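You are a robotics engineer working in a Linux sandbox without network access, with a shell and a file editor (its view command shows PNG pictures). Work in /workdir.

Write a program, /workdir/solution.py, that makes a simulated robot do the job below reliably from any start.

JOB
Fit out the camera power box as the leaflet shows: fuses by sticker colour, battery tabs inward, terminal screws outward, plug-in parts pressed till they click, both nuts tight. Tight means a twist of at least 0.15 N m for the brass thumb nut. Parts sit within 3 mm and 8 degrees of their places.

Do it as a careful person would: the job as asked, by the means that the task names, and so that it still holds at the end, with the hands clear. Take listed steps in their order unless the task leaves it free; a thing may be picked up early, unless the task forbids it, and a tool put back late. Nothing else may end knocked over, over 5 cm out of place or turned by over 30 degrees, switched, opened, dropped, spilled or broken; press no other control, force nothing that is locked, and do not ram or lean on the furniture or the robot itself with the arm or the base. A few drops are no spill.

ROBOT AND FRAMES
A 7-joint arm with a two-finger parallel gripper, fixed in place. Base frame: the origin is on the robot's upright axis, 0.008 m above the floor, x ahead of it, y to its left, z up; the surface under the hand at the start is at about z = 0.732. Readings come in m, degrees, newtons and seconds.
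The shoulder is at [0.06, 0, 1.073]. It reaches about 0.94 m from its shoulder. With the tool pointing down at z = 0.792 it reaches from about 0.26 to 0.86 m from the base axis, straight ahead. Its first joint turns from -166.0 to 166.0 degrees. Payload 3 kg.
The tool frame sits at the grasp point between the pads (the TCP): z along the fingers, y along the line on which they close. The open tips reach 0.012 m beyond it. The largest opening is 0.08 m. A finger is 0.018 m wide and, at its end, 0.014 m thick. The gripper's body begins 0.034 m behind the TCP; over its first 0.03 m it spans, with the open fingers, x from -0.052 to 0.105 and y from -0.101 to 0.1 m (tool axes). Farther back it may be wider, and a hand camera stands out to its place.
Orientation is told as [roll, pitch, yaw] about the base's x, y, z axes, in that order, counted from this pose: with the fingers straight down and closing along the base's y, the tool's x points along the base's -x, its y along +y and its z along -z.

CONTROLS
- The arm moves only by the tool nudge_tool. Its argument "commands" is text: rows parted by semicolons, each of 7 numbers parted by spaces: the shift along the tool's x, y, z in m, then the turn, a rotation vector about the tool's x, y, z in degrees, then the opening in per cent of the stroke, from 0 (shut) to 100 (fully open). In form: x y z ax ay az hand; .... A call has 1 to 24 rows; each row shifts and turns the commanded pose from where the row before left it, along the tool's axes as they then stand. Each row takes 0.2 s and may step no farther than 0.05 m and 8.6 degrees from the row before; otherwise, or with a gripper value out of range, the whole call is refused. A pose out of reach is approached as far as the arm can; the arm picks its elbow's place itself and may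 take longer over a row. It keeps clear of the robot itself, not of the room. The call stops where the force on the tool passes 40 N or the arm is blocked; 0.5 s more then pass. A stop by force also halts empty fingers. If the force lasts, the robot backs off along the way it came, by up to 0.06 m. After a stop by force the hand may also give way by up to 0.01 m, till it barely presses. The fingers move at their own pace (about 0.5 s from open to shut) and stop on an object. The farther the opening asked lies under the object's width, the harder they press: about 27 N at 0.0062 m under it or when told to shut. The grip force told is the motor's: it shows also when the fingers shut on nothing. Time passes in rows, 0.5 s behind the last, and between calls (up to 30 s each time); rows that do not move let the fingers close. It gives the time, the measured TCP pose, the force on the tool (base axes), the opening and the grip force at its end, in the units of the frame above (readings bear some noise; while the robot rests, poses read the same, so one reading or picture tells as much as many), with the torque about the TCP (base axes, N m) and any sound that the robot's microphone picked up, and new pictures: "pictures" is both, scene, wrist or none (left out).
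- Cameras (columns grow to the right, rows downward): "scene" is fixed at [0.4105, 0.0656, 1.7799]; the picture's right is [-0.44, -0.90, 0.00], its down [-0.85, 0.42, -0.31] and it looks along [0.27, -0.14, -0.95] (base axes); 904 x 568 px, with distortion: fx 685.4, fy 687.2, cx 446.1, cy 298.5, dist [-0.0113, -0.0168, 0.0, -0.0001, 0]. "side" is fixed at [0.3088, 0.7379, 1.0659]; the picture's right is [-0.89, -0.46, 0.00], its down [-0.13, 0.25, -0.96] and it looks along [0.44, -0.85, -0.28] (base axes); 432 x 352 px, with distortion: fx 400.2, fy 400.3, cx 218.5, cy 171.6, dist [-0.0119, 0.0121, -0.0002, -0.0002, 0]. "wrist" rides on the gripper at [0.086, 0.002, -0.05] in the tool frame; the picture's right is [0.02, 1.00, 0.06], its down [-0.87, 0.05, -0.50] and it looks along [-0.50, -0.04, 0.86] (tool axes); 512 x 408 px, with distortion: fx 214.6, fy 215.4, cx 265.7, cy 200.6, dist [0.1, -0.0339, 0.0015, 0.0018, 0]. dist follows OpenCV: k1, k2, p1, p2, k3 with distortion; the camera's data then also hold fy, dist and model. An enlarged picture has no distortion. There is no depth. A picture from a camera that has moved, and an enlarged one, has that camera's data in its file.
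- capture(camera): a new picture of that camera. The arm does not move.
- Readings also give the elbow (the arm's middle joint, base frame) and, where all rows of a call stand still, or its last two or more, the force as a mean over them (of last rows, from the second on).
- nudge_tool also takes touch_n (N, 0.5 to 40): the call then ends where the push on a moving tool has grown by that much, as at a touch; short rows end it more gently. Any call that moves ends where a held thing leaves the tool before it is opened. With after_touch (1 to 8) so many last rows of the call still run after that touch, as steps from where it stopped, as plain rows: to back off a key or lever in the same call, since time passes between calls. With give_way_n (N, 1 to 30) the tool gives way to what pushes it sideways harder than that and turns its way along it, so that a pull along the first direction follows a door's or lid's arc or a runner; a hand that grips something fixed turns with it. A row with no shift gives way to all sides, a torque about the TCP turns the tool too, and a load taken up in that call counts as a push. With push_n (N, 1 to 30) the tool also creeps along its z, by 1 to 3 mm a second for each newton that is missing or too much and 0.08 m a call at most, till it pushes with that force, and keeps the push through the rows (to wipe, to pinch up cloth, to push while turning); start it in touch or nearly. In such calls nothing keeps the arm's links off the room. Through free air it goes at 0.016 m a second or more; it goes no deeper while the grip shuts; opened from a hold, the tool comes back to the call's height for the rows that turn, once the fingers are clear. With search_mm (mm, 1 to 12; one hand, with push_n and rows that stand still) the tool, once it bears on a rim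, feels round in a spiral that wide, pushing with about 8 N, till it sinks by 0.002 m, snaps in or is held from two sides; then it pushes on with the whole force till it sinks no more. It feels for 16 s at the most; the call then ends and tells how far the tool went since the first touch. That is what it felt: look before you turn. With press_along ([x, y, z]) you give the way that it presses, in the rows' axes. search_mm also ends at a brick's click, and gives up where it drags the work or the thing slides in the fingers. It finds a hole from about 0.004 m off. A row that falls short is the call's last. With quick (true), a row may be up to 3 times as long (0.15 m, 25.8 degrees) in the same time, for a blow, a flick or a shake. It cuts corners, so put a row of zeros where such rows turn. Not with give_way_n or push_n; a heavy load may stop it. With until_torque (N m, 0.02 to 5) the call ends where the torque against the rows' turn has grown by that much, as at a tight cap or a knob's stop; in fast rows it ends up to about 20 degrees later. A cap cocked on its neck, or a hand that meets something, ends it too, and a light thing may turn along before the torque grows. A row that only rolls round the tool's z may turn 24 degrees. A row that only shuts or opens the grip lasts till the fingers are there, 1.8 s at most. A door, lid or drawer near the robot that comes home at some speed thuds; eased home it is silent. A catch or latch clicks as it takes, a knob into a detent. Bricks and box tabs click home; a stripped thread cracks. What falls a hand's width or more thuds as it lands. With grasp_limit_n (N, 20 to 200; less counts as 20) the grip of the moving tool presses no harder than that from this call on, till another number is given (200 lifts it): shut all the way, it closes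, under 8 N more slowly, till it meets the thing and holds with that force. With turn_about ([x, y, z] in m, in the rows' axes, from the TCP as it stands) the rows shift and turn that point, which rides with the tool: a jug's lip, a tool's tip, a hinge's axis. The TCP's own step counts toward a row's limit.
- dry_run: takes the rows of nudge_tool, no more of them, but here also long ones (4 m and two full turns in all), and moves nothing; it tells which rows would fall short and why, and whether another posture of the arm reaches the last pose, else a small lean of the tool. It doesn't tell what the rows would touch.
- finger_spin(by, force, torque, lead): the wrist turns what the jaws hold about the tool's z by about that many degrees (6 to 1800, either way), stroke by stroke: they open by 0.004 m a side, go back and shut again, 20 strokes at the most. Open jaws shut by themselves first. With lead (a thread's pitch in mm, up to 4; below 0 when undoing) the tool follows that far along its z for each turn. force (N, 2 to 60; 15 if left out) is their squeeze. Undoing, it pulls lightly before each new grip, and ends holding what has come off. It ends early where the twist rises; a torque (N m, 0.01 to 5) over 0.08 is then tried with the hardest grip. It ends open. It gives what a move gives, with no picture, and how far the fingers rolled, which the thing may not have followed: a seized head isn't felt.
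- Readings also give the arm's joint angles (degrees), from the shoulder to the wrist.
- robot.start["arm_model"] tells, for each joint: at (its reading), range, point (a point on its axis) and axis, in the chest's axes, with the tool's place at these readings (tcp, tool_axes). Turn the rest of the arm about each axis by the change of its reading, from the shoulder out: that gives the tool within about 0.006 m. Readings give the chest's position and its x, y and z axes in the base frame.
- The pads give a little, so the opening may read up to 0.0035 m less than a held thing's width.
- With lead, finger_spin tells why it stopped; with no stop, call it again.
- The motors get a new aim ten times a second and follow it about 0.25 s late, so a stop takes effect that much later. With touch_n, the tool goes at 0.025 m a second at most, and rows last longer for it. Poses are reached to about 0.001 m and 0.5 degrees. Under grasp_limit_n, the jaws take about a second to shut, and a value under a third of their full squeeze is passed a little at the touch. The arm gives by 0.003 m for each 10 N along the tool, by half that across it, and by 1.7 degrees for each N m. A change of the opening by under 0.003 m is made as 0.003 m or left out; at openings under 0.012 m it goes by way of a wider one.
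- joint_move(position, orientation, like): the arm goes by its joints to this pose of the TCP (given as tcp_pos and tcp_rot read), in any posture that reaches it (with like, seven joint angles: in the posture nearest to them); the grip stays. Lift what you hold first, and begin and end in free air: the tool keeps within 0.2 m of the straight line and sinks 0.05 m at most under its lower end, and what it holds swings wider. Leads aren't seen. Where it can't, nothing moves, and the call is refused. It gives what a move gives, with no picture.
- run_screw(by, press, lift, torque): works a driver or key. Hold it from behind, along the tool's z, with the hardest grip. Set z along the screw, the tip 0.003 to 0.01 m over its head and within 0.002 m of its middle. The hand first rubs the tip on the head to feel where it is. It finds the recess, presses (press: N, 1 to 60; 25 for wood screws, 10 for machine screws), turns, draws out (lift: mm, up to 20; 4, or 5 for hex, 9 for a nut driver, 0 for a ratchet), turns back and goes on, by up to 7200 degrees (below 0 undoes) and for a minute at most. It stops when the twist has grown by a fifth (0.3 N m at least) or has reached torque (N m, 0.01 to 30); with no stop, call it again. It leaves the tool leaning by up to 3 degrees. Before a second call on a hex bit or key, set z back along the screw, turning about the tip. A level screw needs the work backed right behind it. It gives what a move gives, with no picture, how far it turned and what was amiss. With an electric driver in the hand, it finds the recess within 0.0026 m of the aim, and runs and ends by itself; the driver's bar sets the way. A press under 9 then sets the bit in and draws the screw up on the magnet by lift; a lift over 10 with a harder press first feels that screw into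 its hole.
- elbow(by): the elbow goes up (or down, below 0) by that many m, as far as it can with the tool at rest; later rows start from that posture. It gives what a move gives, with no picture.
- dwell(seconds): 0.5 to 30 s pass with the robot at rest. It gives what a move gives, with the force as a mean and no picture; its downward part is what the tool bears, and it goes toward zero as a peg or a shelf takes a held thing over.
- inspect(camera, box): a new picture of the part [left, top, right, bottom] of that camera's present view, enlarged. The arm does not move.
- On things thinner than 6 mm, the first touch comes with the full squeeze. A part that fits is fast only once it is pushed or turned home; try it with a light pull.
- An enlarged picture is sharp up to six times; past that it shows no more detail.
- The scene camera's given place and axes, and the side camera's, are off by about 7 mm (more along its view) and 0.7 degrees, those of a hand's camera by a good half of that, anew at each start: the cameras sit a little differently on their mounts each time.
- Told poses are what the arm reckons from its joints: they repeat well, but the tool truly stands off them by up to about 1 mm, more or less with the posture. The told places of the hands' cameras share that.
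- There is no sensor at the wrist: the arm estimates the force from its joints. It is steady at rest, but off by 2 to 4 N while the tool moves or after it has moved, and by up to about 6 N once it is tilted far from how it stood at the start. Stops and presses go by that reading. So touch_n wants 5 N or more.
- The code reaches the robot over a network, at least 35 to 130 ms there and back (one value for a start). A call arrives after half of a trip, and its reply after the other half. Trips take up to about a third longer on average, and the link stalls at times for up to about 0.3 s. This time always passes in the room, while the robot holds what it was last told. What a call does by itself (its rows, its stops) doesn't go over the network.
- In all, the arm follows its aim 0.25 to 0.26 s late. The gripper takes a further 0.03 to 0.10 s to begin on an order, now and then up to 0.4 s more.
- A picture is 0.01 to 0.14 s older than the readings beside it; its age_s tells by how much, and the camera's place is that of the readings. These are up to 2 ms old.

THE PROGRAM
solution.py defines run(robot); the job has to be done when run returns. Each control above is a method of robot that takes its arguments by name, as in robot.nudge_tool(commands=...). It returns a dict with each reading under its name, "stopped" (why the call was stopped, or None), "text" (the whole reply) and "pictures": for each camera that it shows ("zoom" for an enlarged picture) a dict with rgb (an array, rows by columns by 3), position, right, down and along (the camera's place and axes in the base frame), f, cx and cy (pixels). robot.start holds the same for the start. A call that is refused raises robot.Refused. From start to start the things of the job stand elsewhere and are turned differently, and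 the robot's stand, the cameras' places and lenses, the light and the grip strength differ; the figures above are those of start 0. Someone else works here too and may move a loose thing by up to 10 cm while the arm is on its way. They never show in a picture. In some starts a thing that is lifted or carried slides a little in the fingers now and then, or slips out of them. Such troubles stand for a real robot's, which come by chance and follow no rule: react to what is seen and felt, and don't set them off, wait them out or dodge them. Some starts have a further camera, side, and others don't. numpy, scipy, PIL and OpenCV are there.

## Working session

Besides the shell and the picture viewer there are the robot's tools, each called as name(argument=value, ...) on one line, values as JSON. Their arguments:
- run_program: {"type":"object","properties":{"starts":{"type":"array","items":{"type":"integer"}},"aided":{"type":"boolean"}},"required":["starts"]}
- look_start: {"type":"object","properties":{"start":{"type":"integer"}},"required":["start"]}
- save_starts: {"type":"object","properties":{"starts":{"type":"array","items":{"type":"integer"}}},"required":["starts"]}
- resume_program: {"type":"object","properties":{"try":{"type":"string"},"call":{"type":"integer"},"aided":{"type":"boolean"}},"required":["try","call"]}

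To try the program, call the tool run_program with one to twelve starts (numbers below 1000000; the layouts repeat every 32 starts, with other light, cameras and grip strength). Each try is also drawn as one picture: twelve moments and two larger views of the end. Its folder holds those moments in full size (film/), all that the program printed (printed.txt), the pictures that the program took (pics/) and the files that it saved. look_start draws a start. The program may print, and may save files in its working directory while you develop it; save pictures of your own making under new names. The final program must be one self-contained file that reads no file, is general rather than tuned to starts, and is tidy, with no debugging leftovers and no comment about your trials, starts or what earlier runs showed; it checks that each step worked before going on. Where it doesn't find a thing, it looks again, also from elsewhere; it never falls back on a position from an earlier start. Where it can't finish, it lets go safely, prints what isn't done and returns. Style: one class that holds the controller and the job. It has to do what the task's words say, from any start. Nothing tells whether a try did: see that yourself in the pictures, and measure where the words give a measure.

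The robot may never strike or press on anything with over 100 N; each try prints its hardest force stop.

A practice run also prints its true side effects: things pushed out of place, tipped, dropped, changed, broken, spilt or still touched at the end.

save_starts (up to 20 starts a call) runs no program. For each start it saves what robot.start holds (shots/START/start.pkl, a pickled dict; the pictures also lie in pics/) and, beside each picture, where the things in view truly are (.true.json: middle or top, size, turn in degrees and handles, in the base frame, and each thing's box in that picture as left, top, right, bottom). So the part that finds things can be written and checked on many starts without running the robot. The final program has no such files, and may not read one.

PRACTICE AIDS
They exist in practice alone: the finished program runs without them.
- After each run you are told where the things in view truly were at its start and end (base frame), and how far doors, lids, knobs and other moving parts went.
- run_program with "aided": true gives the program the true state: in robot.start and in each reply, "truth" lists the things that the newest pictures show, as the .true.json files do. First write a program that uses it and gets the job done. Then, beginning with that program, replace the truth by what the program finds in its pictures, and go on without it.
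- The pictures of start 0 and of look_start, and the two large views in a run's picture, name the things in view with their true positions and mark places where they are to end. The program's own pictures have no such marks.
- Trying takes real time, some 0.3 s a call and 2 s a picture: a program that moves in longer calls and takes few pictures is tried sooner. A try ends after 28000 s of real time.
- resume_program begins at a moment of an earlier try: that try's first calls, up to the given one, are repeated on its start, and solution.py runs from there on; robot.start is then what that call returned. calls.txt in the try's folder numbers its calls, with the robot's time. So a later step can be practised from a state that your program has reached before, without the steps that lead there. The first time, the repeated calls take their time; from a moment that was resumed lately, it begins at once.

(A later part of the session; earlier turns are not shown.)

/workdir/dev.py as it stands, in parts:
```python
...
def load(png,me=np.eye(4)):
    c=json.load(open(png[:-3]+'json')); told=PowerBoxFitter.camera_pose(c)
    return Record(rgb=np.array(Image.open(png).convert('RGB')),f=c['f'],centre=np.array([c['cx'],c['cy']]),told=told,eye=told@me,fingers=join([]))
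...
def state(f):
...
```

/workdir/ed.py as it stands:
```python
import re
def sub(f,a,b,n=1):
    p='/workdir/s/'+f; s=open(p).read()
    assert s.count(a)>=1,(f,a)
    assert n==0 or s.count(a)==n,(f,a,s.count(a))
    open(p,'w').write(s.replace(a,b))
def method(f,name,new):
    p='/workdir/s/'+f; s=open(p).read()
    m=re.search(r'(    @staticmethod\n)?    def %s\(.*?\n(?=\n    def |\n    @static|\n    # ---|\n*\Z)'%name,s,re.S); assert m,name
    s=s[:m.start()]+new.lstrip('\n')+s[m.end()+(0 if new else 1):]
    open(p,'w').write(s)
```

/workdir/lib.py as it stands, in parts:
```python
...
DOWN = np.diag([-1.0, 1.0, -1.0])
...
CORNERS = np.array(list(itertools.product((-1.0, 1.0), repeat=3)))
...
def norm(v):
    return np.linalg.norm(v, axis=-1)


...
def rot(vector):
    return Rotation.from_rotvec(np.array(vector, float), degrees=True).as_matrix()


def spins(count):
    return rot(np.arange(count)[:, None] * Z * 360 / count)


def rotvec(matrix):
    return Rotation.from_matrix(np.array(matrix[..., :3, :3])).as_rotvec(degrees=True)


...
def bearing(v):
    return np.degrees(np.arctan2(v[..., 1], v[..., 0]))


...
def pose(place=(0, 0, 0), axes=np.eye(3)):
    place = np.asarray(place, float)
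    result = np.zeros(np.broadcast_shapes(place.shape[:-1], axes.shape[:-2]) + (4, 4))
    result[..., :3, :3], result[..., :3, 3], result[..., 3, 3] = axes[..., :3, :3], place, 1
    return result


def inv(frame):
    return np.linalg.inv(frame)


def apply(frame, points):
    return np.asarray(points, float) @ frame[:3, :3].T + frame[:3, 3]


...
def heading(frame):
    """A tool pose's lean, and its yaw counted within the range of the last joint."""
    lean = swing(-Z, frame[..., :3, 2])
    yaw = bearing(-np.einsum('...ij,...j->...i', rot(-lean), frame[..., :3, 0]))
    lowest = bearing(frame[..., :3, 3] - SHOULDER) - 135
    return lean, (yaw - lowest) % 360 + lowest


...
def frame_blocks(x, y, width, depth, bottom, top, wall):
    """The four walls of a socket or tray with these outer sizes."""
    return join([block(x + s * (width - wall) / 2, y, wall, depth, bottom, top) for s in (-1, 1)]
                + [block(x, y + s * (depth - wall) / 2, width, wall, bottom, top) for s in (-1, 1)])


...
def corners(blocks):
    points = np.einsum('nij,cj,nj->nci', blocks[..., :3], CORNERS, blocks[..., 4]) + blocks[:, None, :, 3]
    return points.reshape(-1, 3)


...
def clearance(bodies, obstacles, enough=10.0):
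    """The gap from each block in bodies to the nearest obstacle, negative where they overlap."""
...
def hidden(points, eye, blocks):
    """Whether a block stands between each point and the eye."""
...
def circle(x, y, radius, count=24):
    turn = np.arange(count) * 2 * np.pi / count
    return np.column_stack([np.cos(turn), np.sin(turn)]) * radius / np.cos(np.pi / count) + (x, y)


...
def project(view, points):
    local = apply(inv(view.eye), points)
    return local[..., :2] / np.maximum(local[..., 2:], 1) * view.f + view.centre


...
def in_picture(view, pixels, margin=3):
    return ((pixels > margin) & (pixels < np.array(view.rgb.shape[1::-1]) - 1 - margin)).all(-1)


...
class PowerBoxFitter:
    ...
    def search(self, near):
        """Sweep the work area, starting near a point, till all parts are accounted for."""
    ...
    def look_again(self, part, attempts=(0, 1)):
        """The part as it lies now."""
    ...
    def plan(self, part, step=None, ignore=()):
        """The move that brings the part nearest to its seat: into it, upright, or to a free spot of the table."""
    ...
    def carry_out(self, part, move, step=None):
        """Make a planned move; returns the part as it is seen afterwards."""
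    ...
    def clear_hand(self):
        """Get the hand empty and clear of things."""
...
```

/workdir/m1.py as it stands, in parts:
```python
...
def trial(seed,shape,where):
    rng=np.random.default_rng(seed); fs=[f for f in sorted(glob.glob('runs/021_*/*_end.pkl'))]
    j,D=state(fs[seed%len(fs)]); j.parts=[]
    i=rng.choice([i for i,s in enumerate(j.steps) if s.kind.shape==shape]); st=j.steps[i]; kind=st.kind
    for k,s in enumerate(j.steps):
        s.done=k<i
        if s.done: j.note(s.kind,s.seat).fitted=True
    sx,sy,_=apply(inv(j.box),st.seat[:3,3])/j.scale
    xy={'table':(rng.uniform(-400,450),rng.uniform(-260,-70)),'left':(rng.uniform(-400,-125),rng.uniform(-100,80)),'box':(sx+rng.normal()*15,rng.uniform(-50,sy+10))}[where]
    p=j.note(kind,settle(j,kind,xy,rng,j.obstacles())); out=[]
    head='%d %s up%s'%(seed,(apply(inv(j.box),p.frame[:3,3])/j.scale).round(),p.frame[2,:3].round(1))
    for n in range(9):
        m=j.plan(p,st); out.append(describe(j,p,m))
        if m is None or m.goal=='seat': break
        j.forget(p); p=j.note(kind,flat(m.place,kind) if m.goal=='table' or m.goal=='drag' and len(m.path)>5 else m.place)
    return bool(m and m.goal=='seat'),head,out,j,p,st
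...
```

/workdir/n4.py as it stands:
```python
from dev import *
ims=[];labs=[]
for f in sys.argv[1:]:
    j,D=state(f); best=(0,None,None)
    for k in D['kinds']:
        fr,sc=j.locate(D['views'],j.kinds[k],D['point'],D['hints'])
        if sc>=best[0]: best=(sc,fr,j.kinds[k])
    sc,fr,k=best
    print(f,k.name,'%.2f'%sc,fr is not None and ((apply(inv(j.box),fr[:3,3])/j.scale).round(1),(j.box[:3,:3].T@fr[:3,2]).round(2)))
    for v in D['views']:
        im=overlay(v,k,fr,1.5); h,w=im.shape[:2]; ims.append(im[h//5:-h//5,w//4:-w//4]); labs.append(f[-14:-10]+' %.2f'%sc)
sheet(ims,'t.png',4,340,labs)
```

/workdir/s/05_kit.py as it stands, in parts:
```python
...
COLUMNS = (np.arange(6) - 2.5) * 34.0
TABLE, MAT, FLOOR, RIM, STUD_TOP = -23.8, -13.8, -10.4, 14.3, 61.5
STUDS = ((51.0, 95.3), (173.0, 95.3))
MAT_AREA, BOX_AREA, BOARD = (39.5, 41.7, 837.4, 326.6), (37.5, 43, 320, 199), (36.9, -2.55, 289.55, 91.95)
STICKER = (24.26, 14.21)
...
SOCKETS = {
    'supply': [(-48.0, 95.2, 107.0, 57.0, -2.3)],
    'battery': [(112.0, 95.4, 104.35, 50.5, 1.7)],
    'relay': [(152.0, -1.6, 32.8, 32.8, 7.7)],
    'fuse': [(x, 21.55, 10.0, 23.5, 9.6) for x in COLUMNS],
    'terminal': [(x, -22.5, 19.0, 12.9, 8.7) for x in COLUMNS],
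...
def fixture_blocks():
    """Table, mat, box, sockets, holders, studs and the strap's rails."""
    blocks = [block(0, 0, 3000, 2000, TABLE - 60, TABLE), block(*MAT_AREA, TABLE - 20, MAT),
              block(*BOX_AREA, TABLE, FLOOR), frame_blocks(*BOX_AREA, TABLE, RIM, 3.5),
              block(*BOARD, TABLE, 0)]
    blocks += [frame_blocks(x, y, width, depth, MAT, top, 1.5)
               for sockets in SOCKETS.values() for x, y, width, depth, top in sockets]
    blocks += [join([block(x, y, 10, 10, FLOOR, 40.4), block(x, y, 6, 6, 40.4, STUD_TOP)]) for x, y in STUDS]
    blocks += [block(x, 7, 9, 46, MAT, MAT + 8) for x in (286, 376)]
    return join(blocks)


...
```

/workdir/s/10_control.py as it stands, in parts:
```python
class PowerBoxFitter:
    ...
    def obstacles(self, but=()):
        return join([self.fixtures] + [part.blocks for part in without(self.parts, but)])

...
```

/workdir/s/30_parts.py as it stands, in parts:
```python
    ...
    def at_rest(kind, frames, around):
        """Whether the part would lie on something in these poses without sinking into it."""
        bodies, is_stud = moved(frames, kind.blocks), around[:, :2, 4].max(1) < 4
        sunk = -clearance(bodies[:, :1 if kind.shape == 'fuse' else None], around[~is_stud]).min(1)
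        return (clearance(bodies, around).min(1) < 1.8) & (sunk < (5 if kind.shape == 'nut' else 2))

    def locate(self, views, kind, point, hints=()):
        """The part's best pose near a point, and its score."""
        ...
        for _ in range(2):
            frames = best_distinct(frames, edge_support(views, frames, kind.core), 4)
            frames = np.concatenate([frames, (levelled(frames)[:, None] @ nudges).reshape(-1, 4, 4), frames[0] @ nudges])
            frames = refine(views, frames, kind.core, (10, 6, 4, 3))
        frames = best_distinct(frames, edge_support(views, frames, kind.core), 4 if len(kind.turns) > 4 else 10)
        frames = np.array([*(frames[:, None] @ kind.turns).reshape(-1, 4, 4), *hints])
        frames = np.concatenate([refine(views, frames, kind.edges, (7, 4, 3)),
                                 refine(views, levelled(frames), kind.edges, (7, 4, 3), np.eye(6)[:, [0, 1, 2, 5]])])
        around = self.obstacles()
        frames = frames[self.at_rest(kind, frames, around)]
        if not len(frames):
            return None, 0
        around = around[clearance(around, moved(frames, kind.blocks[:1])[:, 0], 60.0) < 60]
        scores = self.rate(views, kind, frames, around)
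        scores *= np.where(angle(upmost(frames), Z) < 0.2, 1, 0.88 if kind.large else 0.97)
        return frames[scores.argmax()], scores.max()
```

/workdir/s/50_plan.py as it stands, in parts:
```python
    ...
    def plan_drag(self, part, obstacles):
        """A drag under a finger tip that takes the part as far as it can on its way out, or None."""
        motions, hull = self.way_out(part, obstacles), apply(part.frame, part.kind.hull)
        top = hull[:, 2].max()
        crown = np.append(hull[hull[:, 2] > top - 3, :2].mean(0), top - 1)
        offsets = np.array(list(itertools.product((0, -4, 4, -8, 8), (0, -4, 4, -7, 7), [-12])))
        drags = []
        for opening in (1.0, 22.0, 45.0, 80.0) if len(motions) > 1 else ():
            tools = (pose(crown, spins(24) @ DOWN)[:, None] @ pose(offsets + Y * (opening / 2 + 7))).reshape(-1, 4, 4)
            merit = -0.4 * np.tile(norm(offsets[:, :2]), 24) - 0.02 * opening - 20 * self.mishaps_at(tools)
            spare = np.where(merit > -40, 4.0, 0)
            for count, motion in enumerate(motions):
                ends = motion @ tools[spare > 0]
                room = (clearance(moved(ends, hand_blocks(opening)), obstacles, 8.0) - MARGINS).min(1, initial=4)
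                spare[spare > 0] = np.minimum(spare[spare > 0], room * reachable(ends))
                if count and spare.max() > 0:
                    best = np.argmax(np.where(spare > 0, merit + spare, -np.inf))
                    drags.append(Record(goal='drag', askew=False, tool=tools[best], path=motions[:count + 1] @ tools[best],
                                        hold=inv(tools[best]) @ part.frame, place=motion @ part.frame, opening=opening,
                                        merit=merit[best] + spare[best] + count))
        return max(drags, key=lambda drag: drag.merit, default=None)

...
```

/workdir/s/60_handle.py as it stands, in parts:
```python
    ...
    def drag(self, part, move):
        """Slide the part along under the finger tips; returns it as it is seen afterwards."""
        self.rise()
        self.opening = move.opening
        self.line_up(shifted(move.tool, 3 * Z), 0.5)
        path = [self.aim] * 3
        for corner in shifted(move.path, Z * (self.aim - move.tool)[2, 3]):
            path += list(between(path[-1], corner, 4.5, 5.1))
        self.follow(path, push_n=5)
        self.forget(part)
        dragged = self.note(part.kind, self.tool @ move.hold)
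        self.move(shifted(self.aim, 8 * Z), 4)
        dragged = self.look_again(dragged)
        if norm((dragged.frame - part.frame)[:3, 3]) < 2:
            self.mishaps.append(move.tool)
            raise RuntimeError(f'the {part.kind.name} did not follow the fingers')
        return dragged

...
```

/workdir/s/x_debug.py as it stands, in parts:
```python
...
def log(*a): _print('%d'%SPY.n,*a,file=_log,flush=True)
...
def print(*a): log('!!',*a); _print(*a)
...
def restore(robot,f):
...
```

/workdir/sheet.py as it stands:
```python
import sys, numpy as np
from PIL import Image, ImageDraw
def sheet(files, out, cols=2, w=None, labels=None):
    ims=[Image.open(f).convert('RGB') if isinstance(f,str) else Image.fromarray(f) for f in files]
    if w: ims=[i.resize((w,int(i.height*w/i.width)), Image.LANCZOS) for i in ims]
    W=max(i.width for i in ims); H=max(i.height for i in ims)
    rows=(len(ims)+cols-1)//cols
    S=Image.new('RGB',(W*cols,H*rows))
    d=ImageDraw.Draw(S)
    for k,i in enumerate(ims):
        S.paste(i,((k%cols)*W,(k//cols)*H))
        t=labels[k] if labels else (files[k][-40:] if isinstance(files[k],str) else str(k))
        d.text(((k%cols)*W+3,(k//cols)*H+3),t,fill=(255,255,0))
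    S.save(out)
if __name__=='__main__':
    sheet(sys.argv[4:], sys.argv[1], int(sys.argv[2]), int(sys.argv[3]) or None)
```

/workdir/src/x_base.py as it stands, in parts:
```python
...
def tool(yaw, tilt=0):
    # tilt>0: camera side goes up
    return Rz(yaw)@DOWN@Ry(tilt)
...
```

View /workdir/t.png

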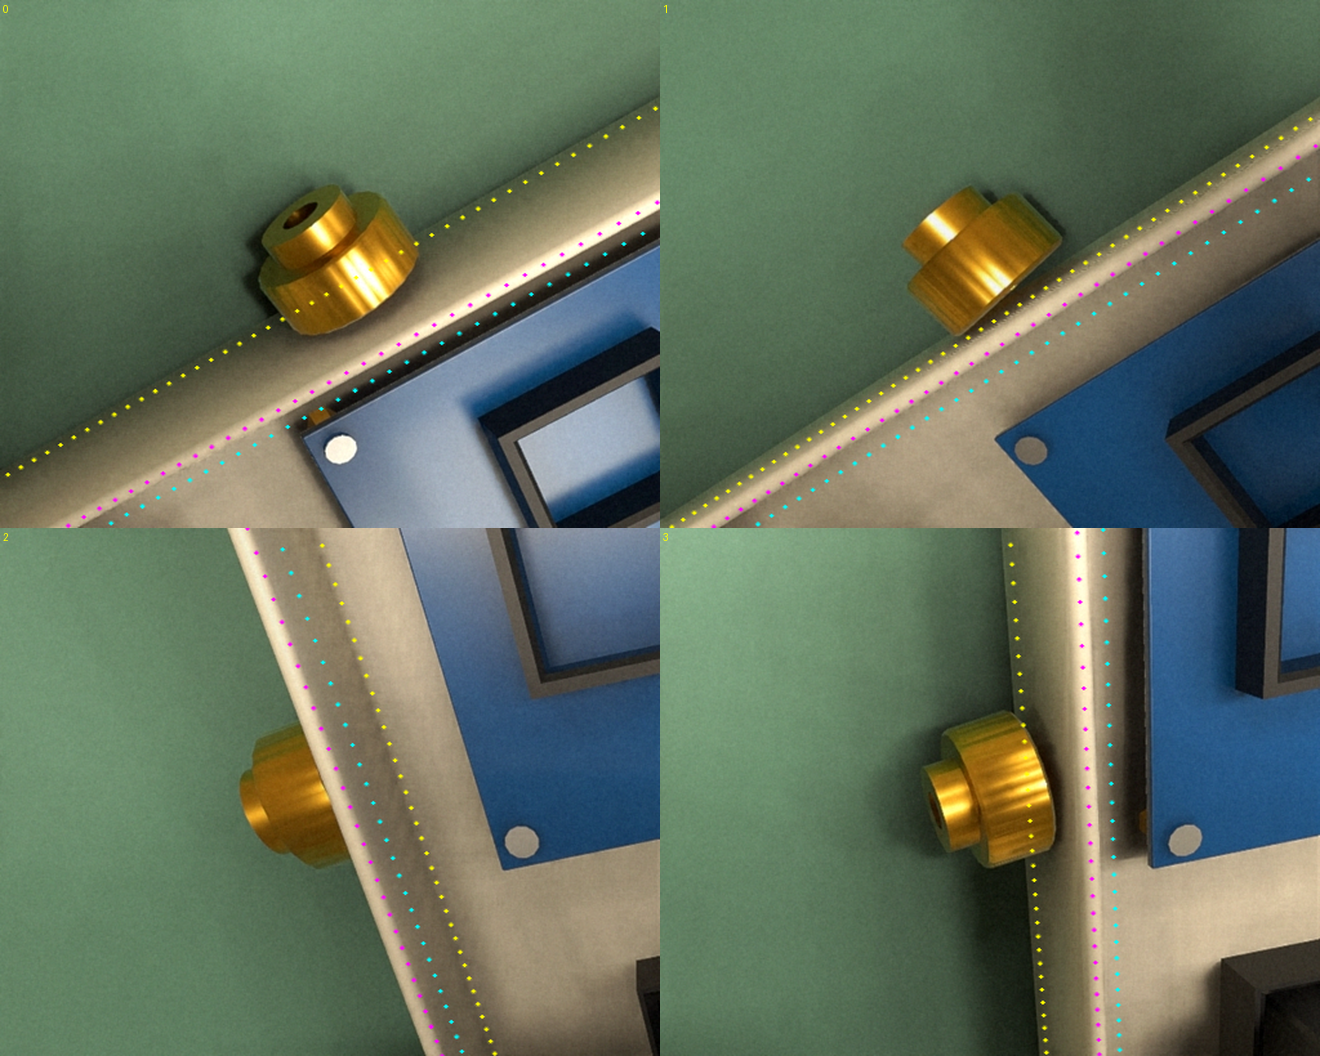

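```bash
cd /workdir && ls runs/025_start36/pics | wc -l; cat > n7.py <<'E'
from dev import *
W={'left':(0,-124,(-40,130)),'right':(0,198,(-40,130)),'front':(1,-56,(-100,180)),'back':(1,141,(-100,180))}
K=14; zs=np.arange(20,-18,-1/K); us=np.arange(-12,12,1/K)
acc={k:np.zeros((len(zs),len(us))) for k in W}; cnt={k:np.zeros(18) for k in W}; bins={k:np.zeros((18,len(zs),len(us))) for k in W}
for run in sorted(glob.glob('runs/025_*')):
    j,D=state(glob.glob(run+'/*_end.pkl')[0])
    for f in sorted(glob.glob(run+'/pics/*zoom*.png')):
        v=load(f,j.mount_error); e=apply(inv(j.box),v.eye[:3,3])/j.scale; g=None
        for k,(ax,c,(a,b)) in W.items():
            t=np.linspace(a,b,60); u=np.arange(-35,35,.1)
            P=np.zeros((60,len(u),3)); P[...,ax]=c+u; P[...,1-ax]=t[:,None]
            px=project(v,apply(j.box,P*j.scale)); ok=in_picture(v,px[:,150:-150]).all(1)
            if ok.sum()<10: continue
            if g is None: g=np.log(v.rgb.astype(np.float32)+10)
            im=cv2.remap(g,px[ok,:,0].astype(np.float32),px[ok,:,1].astype(np.float32),cv2.INTER_CUBIC,borderMode=cv2.BORDER_REPLICATE)
            pr=norm(ndimage.gaussian_filter1d(np.median(np.gradient(im,axis=1),0),1.5,axis=0))
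            pk=(pr==ndimage.maximum_filter1d(pr,9))&(pr>.008); pr=ndimage.gaussian_filter1d(pk*np.minimum(pr,.04),1.2)
            U=(c+us[None]-e[ax])*e[2]/(e[2]-zs[:,None])+e[ax]-c
            i=int(np.clip(np.degrees(np.arctan2(c-e[ax],e[2]))/5+9,0,17)); bins[k][i]+=np.interp(U,u,pr); cnt[k][i]+=1
ims=[]
for k in W:
    A=(bins[k]/np.maximum(cnt[k],1)[:,None,None]).sum(0); im=np.repeat((255*A/A.max()).astype(np.uint8)[...,None],3,2); print(k,cnt[k])
    for u in range(-10,11,2):
        for z in range(-16,19,2): cv2.circle(im,(int((u+12)*K),int((20-z)*K)),2 if u%10==0 and z%10==0 else 0,(255,0,0),-1)
    m=np.argwhere((A==ndimage.maximum_filter(A,25))&(A>.45*A.max())); print([(round(W[k][1]+us[b],1),round(zs[a],1),round(A[a,b]/A.max(),2)) for a,b in m.tolist()].__repr__().replace('np.float64',''))
    ims.append(im)
sheet(ims,'t.png',4,None,['%s %d'%(k,W[k][1]) for k in W])
E
python n7.py
```

```text
546
left [ 9. 22. 19. 85. 43.  6. 14.  8. 14.  5.  5.  3. 71. 21. 24.  1.  6.  9.]
[((-117.0), (19.3), (0.47)), ((-118.5), (18.9), (0.52)), ((-119.7), (15.6), (0.91)), ((-116.9), (15.4), (1.0)), ((-114.7), (13.7), (0.49)), ((-117.5), (13.2), (0.7)), ((-115.9), (11.1), (0.5)), ((-115.9), (-6.1), (0.48)), ((-115.7), (-9.0), (0.53)), ((-120.4), (-10.3), (0.58)), ((-119.9), (-12.1), (0.6)), ((-117.9), (-13.9), (0.48)), ((-118.9), (-16.6), (0.57))]
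right [10.  5.  2.  7. 19.  9. 43. 48. 25. 13. 13. 10. 16.  4. 43. 87. 12. 27.]
[((198.6), (18.4), (0.45)), ((196.9), (15.6), (1.0)), ((199.7), (15.6), (0.89)), ((198.4), (13.2), (0.47)), ((195.9), (-6.6), (0.5)), ((196.4), (-8.6), (0.57)), ((200.2), (-11.3), (0.52)), ((199.9), (-13.9), (0.45)), ((198.0), (-17.3), (0.5))]
front [ 2. 14.  7.  5. 18. 11.  7.  5.  0. 52.  9.  3. 13. 58. 55. 41. 24. 15.]
[((-56.4), (15.2), (0.8)), ((-53.6), (15.2), (1.0)), ((-57.4), (11.3), (0.47)), ((-57.0), (8.6), (0.45)), ((-48.4), (0.2), (0.69)), ((-57.3), (-7.7), (0.46)), ((-54.4), (-9.6), (0.47)), ((-56.9), (-10.0), (0.45)), ((-56.4), (-12.9), (0.61))]
back [  0.   1.   1.   5.   2.   2.   2.  11.  16.  18.   2.   2.  11.  16.  69.  78.  16. 164.]
[((139.6), (19.9), (0.51)), ((144.1), (19.7), (0.55)), ((141.2), (19.1), (0.51)), ((139.9), (18.9), (0.45)), ((141.4), (17.9), (0.68)), ((144.6), (17.1), (0.56)), ((140.6), (15.4), (1.0)), ((143.4), (15.4), (1.0)), ((135.1), (13.2), (0.46)), ((142.3), (12.7), (0.46)), ((141.1), (11.6), (0.47)), ((136.8), (4.9), (0.45)), ((146.6), (1.4), (0.5)), ((150.9), (0.6), (0.48)), ((147.3), (-1.3), (0.58)), ((146.6), (-3.6), (0.49)), ((145.3), (-4.2), (0.55)), ((150.4), (-4.4), (0.54)), ((148.4), (-5.9), (0.61)), ((145.8), (-6.6), (0.52)), ((147.0), (-6.6), (0.54)), ((150.7), (-6.8), (0.47)), ((146.3), (-8.8), (0.57)), ((144.2), (-8.9), (0.48)), ((149.1), (-9.1), (0.49)), ((139.9), (-9.3), (0.49)), ((142.4), (-9.6), (0.45)), ((147.6), (-9.8), (0.46)), ((145.1), (-12.0), (0.79)), ((144.0), (-12.1), (0.67)), ((140.5), (-12.4), (0.48)), ((151.0), (-13.3), (0.55)), ((140.6), (-13.4), (0.51)), ((150.9), (-15.9), (0.58)), ((142.4), (-15.9), (0.58)), ((143.6), (-17.3), (0.79)), ((141.4), (-17.4), (0.58))]
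```

View /workdir/t.png

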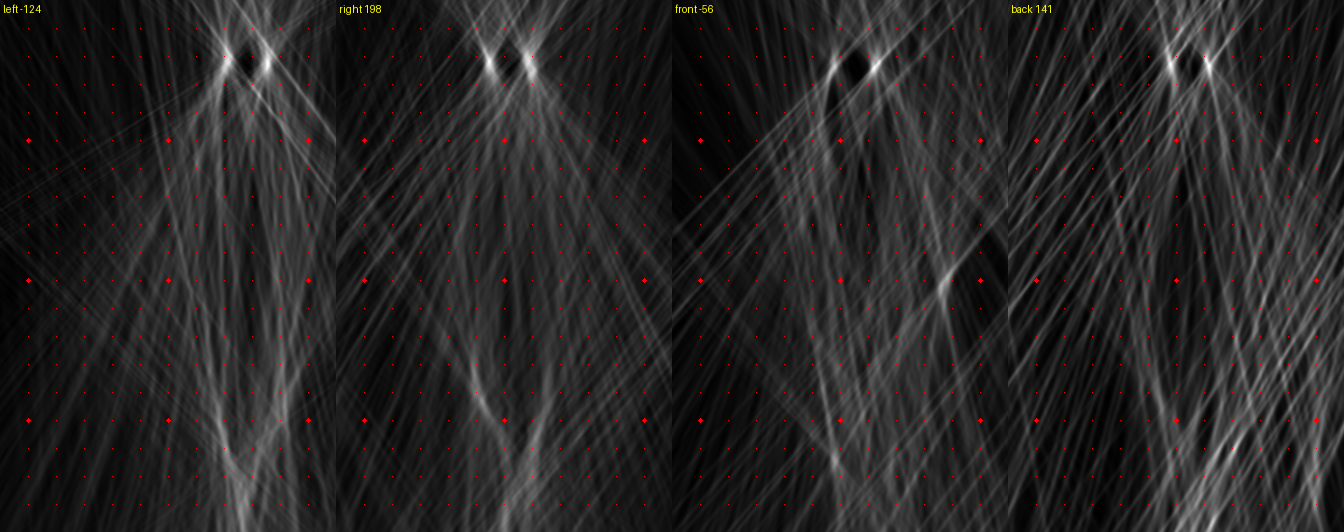

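```bash
cd /workdir && grep -h -A3 "MOVE.* drag " runs/025*/log.txt | grep -v ">>\|search\|^--" | grep -A1 " drag " | grep -v "^--" | sed 's/t-\?0\/r-\?0>t-\?0\/r-\?0//; s/up \[[^]]*\]//; s/  */ /g' | cut -c1-120; awk '$1>=440 && $1<=540 || $1>=745 && $1<=800' runs/025_start45/log.txt | grep -v "search$"| cut -c1-170;  awk '$1>=975' runs/025_start42/log.txt | grep -v "search$\|>>\|plug_in\|DONE"| cut -c1-170
```

```text
427 MOVE purple fuse [-147. 1. -12.] drag cz o1,0 [-172. -9. -12.] t=1033
435 study [-170. -9. -11.] purple fuse 0.82 moved [-0.1 -0.1 -0.7] 6
611 MOVE purple fuse [-322. 43. -12.] drag cx o22,0 [-322. 47. -12.] t=1413
619 study [-322. 47. -9.] purple fuse 0.76 moved [ 0.3 -4.3 -2.8] 14
702 MOVE purple fuse [-365. 21. -12.] drag cx o1,0 [-373. 20. -12.] t=1581
714 study [-374. 21. -9.] purple fuse 0.71 moved [ 1.9 0. -2.6] 3
770 MOVE orange fuse [-143. 8. -12.] drag cz o1,0 [-168. -9. -12.] t=1707
778 study [-168. -10. -10.] orange fuse 0.76 moved [ 3. 0.5 -1.2] 1
837 MOVE purple fuse [-322. 43. -11.] drag cz o45,0 [-324. 50. -11.] t=1836
845 study [-324. 50. -10.] purple fuse 0.71 moved [ 0.6 -2.9 -2. ] 8
621 MOVE purple fuse [-394. 10. -21.] drag cx o1,0 [-412. 12. -21.] t=1404
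635 study [-411. 13. -20.] purple fuse 0.79 moved [ 0. 0.6 -1. ] 0
555 MOVE purple fuse [ 5. -93. -12.] drag cz o1,0 [ 5. -93. -12.] t=1301
563 study [ 5. -94. -11.] purple fuse 0.67 moved [-0.3 -0.4 -0.3] 33
514 MOVE orange fuse [-309. -1. -12.] drag cx o1,0 [-315. -11. -12.] t=1208
523 study [-315. -9. -12.] orange fuse 0.63 moved [-0.2 1.3 0.8] 17
591 MOVE orange fuse [-183. 11. -8.] drag cx o1,0 [-179. 54. -8.] t=1350
603 study [-180. 55. -17.] orange fuse 0.00 
631 MOVE orange fuse [-179. 13. -13.] drag cx o22,0 [-176. 57. -13.] t=1415
639 study [-175. 56. -16.] orange fuse 0.00 
665 MOVE orange fuse [-179. 30. -11.] drag cx o22,0 [-180. 55. -11.] t=1471
673 study [-180. 54. -17.] orange fuse 0.82 moved [ 2. -21.9 4.4] 29
689 MOVE orange fuse [-178. 31. -12.] drag cx o1,0 [-180. 56. -12.] t=1514
697 study [-181. 55. -12.] orange fuse 0.78 moved [ 0.7 0. -0.2] 0
567 MOVE orange fuse [-253. 24. -12.] drag cx o22,0 [-261. -7. -12.] t=1327
578 study [-260. -5. -15.] orange fuse 0.72 moved [ 6. 25.4 3.5] 15
578 MOVE orange fuse [-254. 21. -12.] drag cx o22,0 [-259. -8. -12.] t=1345
587 study [-257. -6. -11.] orange fuse 0.75 moved [-0.6 5.3 -0.5] 6
845 MOVE red fuse [ 59. -93. -12.] drag cz o1,0 [ 59. -93. -12.] t=1817
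854 study [ 59. -92. -10.] red fuse 0.80 moved [-0.7 0.5 -1.8] 16
445     >> stopped in row 5: the held thing left the tool; the commanded pose is now the measured one
445 !! Trying again: the purple fuse slipped out of the fingers
451   study [-189.  -21.   -8.] purple fuse 0.58 up [-0.0, -0.0, 1.0]
461 search end, missing []
465   study [-190.  -21.   -7.] purple fuse 0.57 up [-0.0, -0.0, 1.0] moved [-0.1  0.2  0. ] 1
465 MOVE purple fuse [-190.  -21.   -7.] seat t0/r-0>t-0/r0 cy o5,8 [-51.  22.  16.] t=1124
477     >> the tool went since the first touch: [0.0003, 0.0, -0.0006]
477   plug_in True False calls 7 [0.6 1.1 0.1] [-1.6  0.7  7.6]
483   study [-50.  23.  16.] purple fuse 0.59 up [-0.0, 0.0, -1.0] moved [ 0.1 -0.2  0.3] 180
487   study [-50.  22.  16.] purple fuse 0.62 up [-0.0, -0.0, 1.0] moved [0.  0.3 1.4] 180
487   NOT SEATED purple fuse [ 1.2 -0.6  1.8] 1.7
487 MOVE purple fuse [-50.  23.  17.] seat t0/r-0>t0/r0 cy o8,8 [-51.  22.  16.] t=1173
496     >> the tool went since the first touch: [0.002, 0.0019, -0.0012]
503     >> the tool went since the first touch: [-0.0056, -0.002, -0.0005]
503   plug_in False False calls 11 [-1.8 -5.3 -0.1] [ 1.3 -5.1  8.6]
503 !! Trying again: the purple fuse did not go in
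527   study [ 238. -183.  -14.] purple fuse 0.70 up [-0.0, -0.0, -1.0] moved [ 0.   0.8 -3.7] 180
527 search end, missing []
531   study [-183.   11.  -11.] red fuse 0.75 up [0.0, 1.0, -0.0] moved [ 0.1  0.1 -0.1] 0
531 MOVE red fuse [-183.   12.  -11.] table t0/r0>t0/r0 cx o8,8 [ 390. -240.  -21.] t=1273
537     >> stopped in row 11: the held thing left the tool; the commanded pose is now the measured one
537 !! Trying again: the red fuse slipped out of the fingers
754     >> the tool went since the first touch: [-0.0011, -0.0006, -0.0041]
754     >> stopped in row 4: it sank and bears again, or is held from two sides; the commanded pose is now the measured one
754   plug_in True False calls 5 [-0.3 -0.6  2. ] [ 1.9  1.  -1.4]
760   study [-17.  21.  18.] red fuse 0.51 up [-0.0, -0.0, -1.0] moved [ 0.2  0.6 -0. ] 179
764   study [-17.  22.  18.] red fuse 0.68 up [0.01, 0.04, 1.0] moved [-0.1 -0.6  0.1] 178
764   NOT SEATED red fuse [-0.4  0.2  2.1] 2.6
764 MOVE red fuse [-17.  21.  18.] seat t-1/r2>t0/r-0 cy o8,8 [-17.  22.  16.] t=1670
776     >> the tool went since the first touch: [-0.0009, -0.001, -0.0064]
776     >> heard: snap
776     >> stopped in row 4: it sank and bears again, or is held from two sides; the commanded pose is now the measured one
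776   plug_in True True calls 7 [ 0.  -0.7 -0.5] [0.2 0.1 2.7]
783   study [-17.  21.  15.] red fuse 0.73 up [-0.0, -0.0, 1.0] moved [ 0.1 -0.   1.6] 2
783   DONE red fuse [-0.5  0.   1. ] 0.1
789   study [ 239. -129.  -19.] orange fuse 0.74 up [0.0, 0.84, -0.53] moved [0.2 0.1 0.1] 2
789 MOVE orange fuse [ 239. -129.  -19.] table t3/r-0>t35/r-0 cx o8,8 [ 390. -240.  -21.] t=1714
976 !! Trying again: the terminal slipped out of the fingers
982   study [ 215. -162.  -16.] terminal 0.87 up [0.0, 0.0, 1.0]
998 search end, missing []
1002   study [ 216. -163.   -9.] terminal 0.88 up [0.0, 0.0, 1.0] moved [ 0.   0.1 -0.2] 0
1002 MOVE terminal [ 216. -162.   -9.] seat t0/r0>t-0/r-0 cx o8,5 [ 17. -23.  16.] t=2108
1022   study [ 17. -22.  16.] terminal 0.75 up [-0.0, 0.0, 1.0] moved [-0.  -0.1 -0. ] 1
1026   study [-293.  -89.   -7.] terminal 0.88 up [0.0, 1.0, -0.0] moved [-0.2 -0.  -0.2] 0
1026 MOVE terminal [-293.  -89.   -7.] table t-0/r-0>t-0/r-0 cx o8,8 [ 240. -180.  -16.] t=2158
1040   study [ 241. -180.  -16.] terminal 0.83 up [-0.0, 1.0, 0.0] moved [ 0.1 -0.  -0.5] 0
1040 MOVE terminal [ 241. -180.  -17.] table t-36/r0>t54/r-0 cx o8,8 [ 240. -180.   -8.] t=2183
1056   study [ 240. -180.   -9.] terminal 0.87 up [-0.0, -0.0, 1.0] moved [0.2 0.4 0.5] 0
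1056 MOVE terminal [ 240. -180.   -9.] seat t-0/r0>t-0/r0 cx o8,5 [ 51. -22.  16.] t=2215
1071   study [ 51. -23.  20.] terminal 0.79 up [0.0, 0.0, 1.0] moved [-0.3  0.5 -3.7] 1
1075   study [-294. -212.  -16.] terminal 0.84 up [-0.0, -0.0, -1.0] moved [ 0.3  0.1 -0.5] 0
1075 MOVE terminal [-293. -212.  -17.] table t58/r-0>t-32/r0 cy o8,8 [-300. -210.  -16.] t=2255
1090   study [-300. -210.  -16.] terminal 0.85 up [-1.0, -0.0, -0.0] moved [ 0.6 -0.1  0.1] 1
1090 !! Trying again: no way was found to take the terminal
1102 search end, missing []
1106   study [-300. -210.  -16.] terminal 0.84 up [-1.0, 0.0, 0.0] moved [ 0.1  0.1 -0.1] 0
1106 MOVE terminal [-299. -210.  -16.] table t0/r-0>t0/r0 cy o9,9 [-300. -210.  -16.] t=2314
1119   study [-301. -210.  -16.] terminal 0.81 up [-1.0, -0.0, 0.0] moved [ 0.2  0.2 -0.1] 0
1119 MOVE terminal [-300. -209.  -17.] table t-36/r0>t54/r-0 cy o8,8 [-300. -210.   -8.] t=2337
1132   study [-300. -211.   -9.] terminal 0.89 up [-0.0, 0.0, 1.0] moved [-0.3  0.2  0.1] 1
1132 MOVE terminal [-300. -211.   -9.] seat t0/r-0>t0/r-0 cx o9,4 [ 85. -22.  16.] t=2364
1151   study [ 85. -22.  19.] terminal 0.75 up [0.0, -0.0, 1.0] moved [ 0.  -0.1 -1.6] 1
1151   PRESS_HOME
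1161   press 0.8:0/1 0.7:4/2 0.6:10/4 0.5:14/5 0.5:18/7 0.3:23/8 -0.6:23/7 -0.4:2/2
1165   study [ 85. -23.  17.] terminal 0.83 up [0.0, -0.0, 1.0] moved [-0.2  0.1 -0.9] 0
1166 !! The power box is fitted out.
1166 END done 18 scale 0.976 sim 2430 real 2479 cpu 172
```

```bash
cd /workdir && python - <<'E'
from ed import *
sub('05_kit.py',"-23.8, -13.8, -10.4, 14.3, 61.5","-23.8, -13.8, -10.4, 16.0, 61.5")
sub('05_kit.py',"(37.5, 43, 320, 199)","(40, 43.5, 320.4, 200.4)")
sub('05_kit.py',"TABLE, RIM, 3.5)","TABLE, RIM, 3.4)")
E
python n4.py runs/025_start45/{0465,0483,0487,0760}_study.pkl; cat s/20_box.py | sed -n 45,122p
```

```text
runs/025_start45/0465_study.pkl purple fuse 0.57 (array([-189.7,  -20.5,   -7.4]), array([-0., -0.,  1.]))
runs/025_start45/0483_study.pkl purple fuse 0.59 (array([-50.4,  22.5,  15.9]), array([ 0., -0., -1.]))
            for tilt in (0, -12, 10) if board else ():
                self.travel(self.viewpoint(board.centre, 290, tool_axes(bearing(board.centre - SHOULDER), tilt), 0, 28))
                view = self.photograph(board.centre, 430)
                board = self.board_in(view, height) or board
                self.note_cast(view)
                ends = self.sticker_row(view, board)
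                if ends and board.whole:
                    self.box = pose(np.mean(ends, 0), rot(Z * bearing(ends[1] - ends[0])))
                    return view
        raise RuntimeError('the box was not found')

    def adjust(self, sightings):
        """Fit the box's pose, its scale and the camera's seat to (view, box points, pixels, normals)."""
        def errors(values):
            self.box, self.scale = pose(values[:3], rot(Z * values[3])), values[4] / 100
            self.mount_error = pose(values[5:8], rot(values[8:]))
            found = [(values[4:] - (97, 0, 0, 0, 0, 0, 0)) / (6, 8, 8, 10, 0.8, 0.8, 0.8)]
            for view, points, pixels, normals in sightings:
                view.eye = view.told @ self.mount_error
                found.append(np.sum((project(view, self.in_box(*points.T)) - pixels) * normals, -1))
            return np.concatenate(found)

        guess = np.r_[self.box[:3, 3], bearing(self.box[:3, 0]), self.scale * 100,
                      self.mount_error[:3, 3], rotvec(self.mount_error)]
        left = errors(least_squares(errors, guess, loss='soft_l1', f_scale=0.5).x)
        self.fixtures, self.keep_out = self.on_site(fixture_blocks()), self.on_site(keep_out_blocks())
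        return np.median(np.abs(left))

    def sticker_sightings(self, view):
        centres = self.in_box(COLUMNS, 0, 0)
        for sticker in self.stickers_in(view, self.box[2, 3]):
            column = np.argmin(norm(centres - sticker))
            if norm(centres[column] - sticker) < 15:
                yield view, np.array([X * COLUMNS[column]] * 2), project(view, sticker), np.eye(2)

    def measure_box(self):
        """Look at the board from all round, to place the box and to learn how the camera sits on the hand."""
        views = [self.find_box()]
        sightings = list(self.sticker_sightings(views[0]))
        self.adjust(sightings)
        for yaw, tilt, roll, distance, sideways, forward in (
                (-80, 0, 0, 200, 22, 12), (-40, -10, 0, 320, -22, 38), (0, 0, -15, 230, 20, 38), (0, 25, 0, 160, 0, 20),
                (0, 0, 15, 230, -20, 4), (45, 0, 0, 320, 22, 4), (90, 0, 0, 180, -22, 25), (170, 0, 0, 200, 0, 10),
                (170, 30, 0, 280, 15, 35)):
            point, axes = self.in_box(20, 0, 0), tool_axes(bearing(self.box[:3, 3] - SHOULDER) + yaw, tilt, roll)
            target = self.viewpoint(point, distance, axes, sideways, forward)
            if reachable(target) and self.headroom(shifted(target, -20 * Z)) > 11:
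                self.travel(target)
                views.append(self.photograph(point, 320))
                sightings += self.sticker_sightings(views[-1])
                self.adjust(sightings)
        outlines = [(x, 0, *STICKER, 0) for x in COLUMNS] + SOCKETS['terminal'] + SOCKETS['battery'] + [(*BOARD, -0.4)]
        edges = np.concatenate([outline_edges(rectangle(*shape), z, 4 if shape[2] < 30 else 9) for *shape, z in outlines])
        for tolerance in (5, 4, 3, 2.5, 2.5):
            sightings = []
            for view in views:
                match = match_edges(view, self.box[None], edges * [[self.scale], [1], [1], [1]])
                good = (match.weight[0] > 0) & (match.distance[0] < tolerance)
                good &= ~hidden(self.in_box(*edges[:, 0].T) + 0.8 * Z, view.eye[:3, 3], join([self.fixtures, view.fingers]))
                sightings.append((view, edges[good, 0], match.target[0, good], match.normal[0, good]))
            error = self.adjust(sightings)
        if error > 0.6:
            raise RuntimeError('the pictures of the box do not agree')
        self.kinds = kit(self.scale)
        self.read_colours(views[0])

    def read_colours(self, view):
        """Take the light's colour cast from the mat in front of the box, then read the stickers."""
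        pixels = project(view, self.in_box(np.linspace(-100, 170, 60), np.array([[-75], [-85], [-95]]), MAT))
        mat = np.log(np.median(sample(view.rgb, pixels), (0, 1)) + 8)
        self.cast = (mat - mat[1] - MAT_COLOUR).astype(np.float32)
        vars(view).pop('masks', None)
        fuses = [kind for kind in self.kinds.values() if kind.shape == 'fuse']
        self.stickers = []
        for x in COLUMNS:
            pixels = project(view, self.in_box(x + np.linspace(-10, 10, 11), np.linspace(-5, 5, 7)[:, None], 0))
            self.stickers.append(max(fuses, key=lambda kind: sample(self.colour_mask(view, kind.colour), pixels).sum()))
Traceback (most recent call last):
  File "/workdir/n4.py", line 4, in <module>
    j,D=state(f); best=(0,None,None)
        ~~~~~^^^
  File "/workdir/dev.py", line 33, in state
    D=pickle.load(open(f,'rb')); j=job()
                  ~~~~^^^^^^^^
FileNotFoundError: [Errno 2] No such file or directory: 'runs/025_start45/0487_study.pkl'
```

View /workdir/t.png

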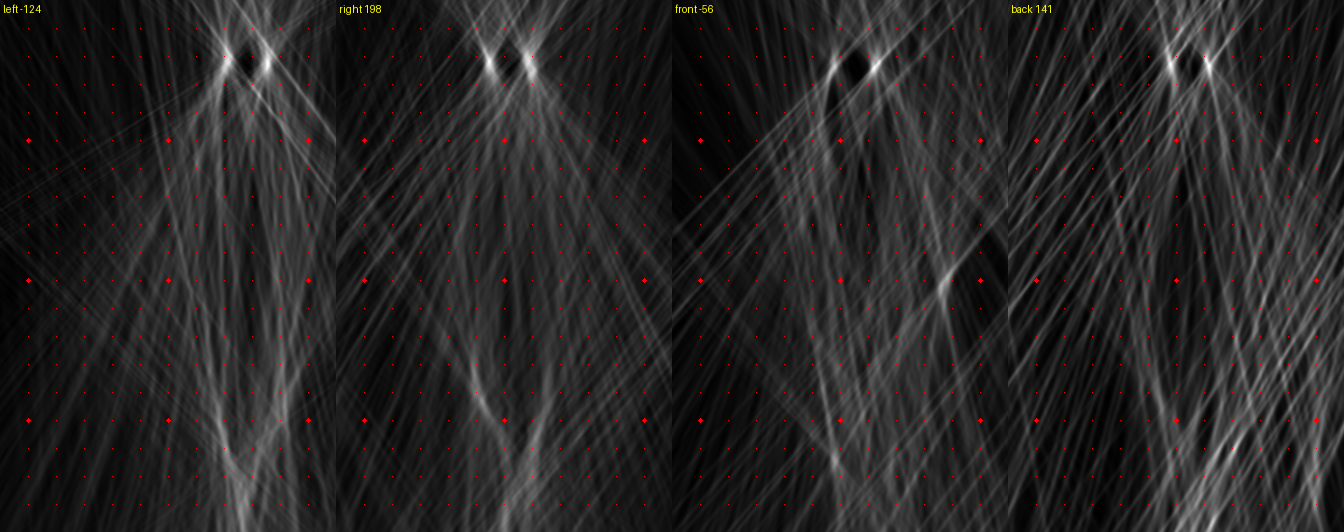

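```bash
cd /workdir && python n4.py runs/025_start45/{0465,0483,0760,0451}_study.pkl
```

```text
runs/025_start45/0465_study.pkl purple fuse 0.57 (array([-189.7,  -20.5,   -7.4]), array([-0., -0.,  1.]))
runs/025_start45/0483_study.pkl purple fuse 0.59 (array([-50.4,  22.5,  15.9]), array([ 0., -0., -1.]))
runs/025_start45/0760_study.pkl red fuse 0.51 (array([-17.1,  21.8,  17.6]), array([ 0.,  0., -1.]))
runs/025_start45/0451_study.pkl purple fuse 0.58 (array([-189.7,  -20.8,   -7.5]), array([-0., -0.,  1.]))
```

View /workdir/t.png

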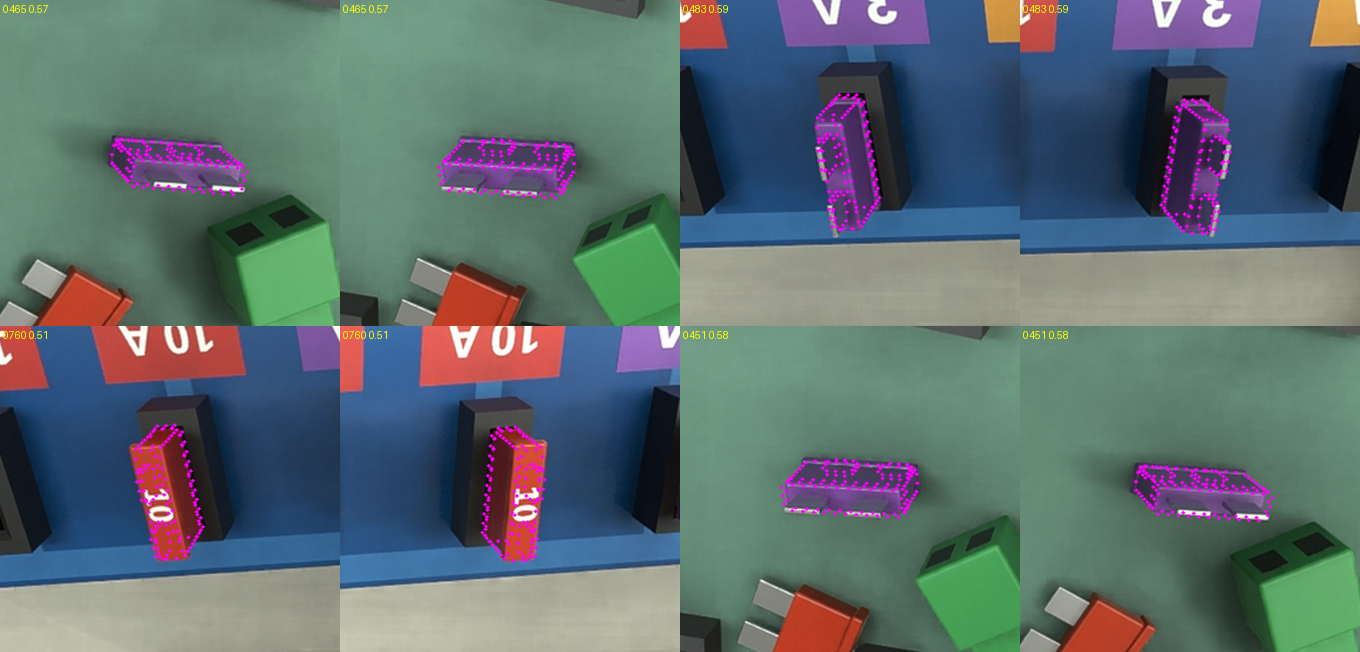

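```bash
cd /workdir && python - <<'E'
from ed import *
sub('05_kit.py',"""    blocks += [frame_blocks(x, y, width, depth, MAT, top, 1.5)
               for sockets in SOCKETS.values() for x, y, width, depth, top in sockets]
""","""    blocks += [frame_blocks(x, y, width, depth, MAT, top, 3.2 if 'fuse' in name else 1.5)
               for name, sockets in SOCKETS.items() for x, y, width, depth, top in sockets]
""")
sub('30_parts.py',"sunk = -clearance(bodies[:, :1 if kind.shape == 'fuse' else None], around[~is_stud]).min(1)","sunk = -clearance(bodies, around[~is_stud]).min(1)")
sub('50_plan.py','"""A drag under a finger tip that','"""A drag under the end of a rubber pad that')
sub('50_plan.py',"(0, -4, 4, -8, 8), (0, -4, 4, -7, 7), [-12]","(0, -4, 4, -8, 8), (0, -2, 2, -4, 4), [-12]")
sub('50_plan.py',"offsets + Y * (opening / 2 + 7)","offsets + Y * (opening / 2 + (opening > 1))")
sub('50_plan.py',"merit = -0.4 * np.tile(norm(offsets[:, :2]), 24) - 0.02 * opening - 20","merit = -np.tile(norm(offsets * (0.4, 0.8, 0)), 24) - 0.5 * np.sqrt(opening) - 20")
sub('60_handle.py',"""        if norm((dragged.frame - part.frame)[:3, 3]) < 2:
""","""        change = inv(part.frame) @ dragged.frame @ part.kind.alike
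        if norm(change[0, :3, 3]) < 2 and norm(rotvec(change)).min() < 10:
""")
sub('10_control.py',"""        around = self.obstacles()
        blocked = [sum(hidden(point[None] + 6 * Z, (tool @ self.mount)[:3, 3], around)[0] for tool in tools)
                   for tools in choices]
""","""        around, spots = self.obstacles(), point + CORNERS * (5, 5, 3) + 4 * Z
        blocked = [sum(hidden(spots, (tool @ self.mount)[:3, 3], around).sum() for tool in tools) + 0.3 * rank
                   for rank, tools in enumerate(choices)]
""")
E
python n4.py runs/025_start45/{0465,0483,0760,0451}_study.pkl
cat > n5.py <<'E'
from dev import *
import re
n=0
for f in sorted(glob.glob('runs/%s_*/*_study.pkl'%sys.argv[1])):
    D=pickle.load(open(f,'rb'))
    if not D['views']: continue
    j,D=state(f); old=[l for l in open(f[:-14]+'log.txt') if l.startswith(str(int(f[-14:-10]))+'   study')][0]
    for k in D['kinds']:
        if sys.argv[2] not in k: continue
        fr,sc=j.locate(D['views'],j.kinds[k],D['point'],D['hints']); o=float(re.search(k+r' (\d\.\d\d)',old)[1]); n+=1
        if abs(sc-o)>.04: print(f[5:-10],k,o,'-> %.2f'%sc,fr is not None and ((apply(inv(j.box),fr[:3,3])/j.scale).round(1),fr[2,:3].round(2)))
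print(n)
E
python n5.py '02[45]' fuse
```

```text
runs/025_start45/0465_study.pkl purple fuse 0.56 (array([-189.5,  -20.6,   -7.6]), array([-0., -0., -1.]))
runs/025_start45/0483_study.pkl purple fuse 0.59 (array([-50.4,  22.5,  15.9]), array([ 0., -0., -1.]))
runs/025_start45/0760_study.pkl red fuse 0.72 (array([-17.2,  21.4,  18.1]), array([ 0., -0.,  1.]))
runs/025_start45/0451_study.pkl purple fuse 0.54 (array([-189.5,  -20.8,   -8. ]), array([ 0.,  0., -1.]))
025_start42/0643 orange fuse 0.33 -> 0.27 (array([-177. ,   33. ,   -6.3]), array([-0.05,  0.06, -1.  ]))
025_start45/0451 purple fuse 0.58 -> 0.54 (array([-189.5,  -20.8,   -8. ]), array([-0.,  0., -1.]))
025_start45/0760 red fuse 0.51 -> 0.72 (array([-17.2,  21.4,  18.1]), array([0., 0., 1.]))
23
```

```bash
cd /workdir && ls runs/025_start12/*state.pkl | head -3; F=$(ls runs/025_start12/*state.pkl | head -1); cat > s/x_t.py <<E
def run(robot):
    j=restore(robot,'/workdir/$F')
E
cat >> s/x_t.py <<'E'
    orig=j.grip_attitudes
    def force(name,yaw,roll,tilt):
        def att(part,askew):
            for axes,normal,cost in (orig(part,True) if askew else ()):
                if abs(cost-(0.004*abs(tilt)+0.006*yaw+0.02*roll))<1e-6 and abs(abs(axes[2,1])-np.sin(np.radians(roll)))<.02: yield axes,normal,cost
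        j.grip_attitudes=att
        try:
            p=j.look_again(next(p for p in j.parts if p.kind.name==name)); m=j.plan(p,next(s for s in j.steps if s.kind is p.kind))
            if m: j.carry_out(p,m)
            else: log('none',name,yaw,roll,tilt)
        except RuntimeError as e:
            log('!!',e); P=j.tool[:3,3]; j.clear_hand(); j.search(P)
        j.grip_attitudes=orig
    def drag(p,d,turn,op,off,yaw):
        top=corners(p.blocks)[:,2].max(); c=p.frame[:3,3]
        T=pose(np.r_[c[:2],top-1],rot(Z*(bearing(p.frame[:3,0])+yaw))@spins(2)@DOWN)@pose((off[0],off[1]+op/2+(op>1),-12))
        T=T[np.abs(heading(T)[1]-20).argmin()]
        n=6; M=np.array([pose(c+j.box[:3,:3]@(*d,0)*i/n,rot(Z*turn*i/n))@pose(-c) for i in range(n+1)])
        log('DRAG',d,turn,op,off,yaw)
        try: return j.drag(p,Record(tool=T,path=M@T,hold=inv(T)@p.frame,opening=op))
        except RuntimeError as e: log('!!',e); return j.parts[-1]
    try:
        for a in ((0,35,0),(25,30,-26),(0,25,40)): force('battery',*a)
        for a in ((33,13,-26),(0,18,0)): force('supply',*a)
        p=j.look_again(min((p for p in j.parts if p.kind.shape=='fuse'),key=lambda p:norm(p.frame[:2,3]-(711,216))))
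        for a in (((0,15),0,22.,(0,0),0),((0,15),0,22.,(0,0),90),((15,0),0,22.,(0,4),0),((-15,0),0,22.,(0,-4),0),((15,0),0,45.,(8,0),0),((0,0),45,1.,(0,0),0),((0,0),-45,1.,(0,0),90),((0,0),45,22.,(0,0),0),((-15,0),-45,1.,(4,2),0)): p=drag(p,*a)
    except Exception: log(traceback.format_exc())
E
./mk s/x_t.py
```

```text
runs/025_start12/0144_state.pkl
runs/025_start12/0166_state.pkl
runs/025_start12/0187_state.pkl
1738 solution.py
```

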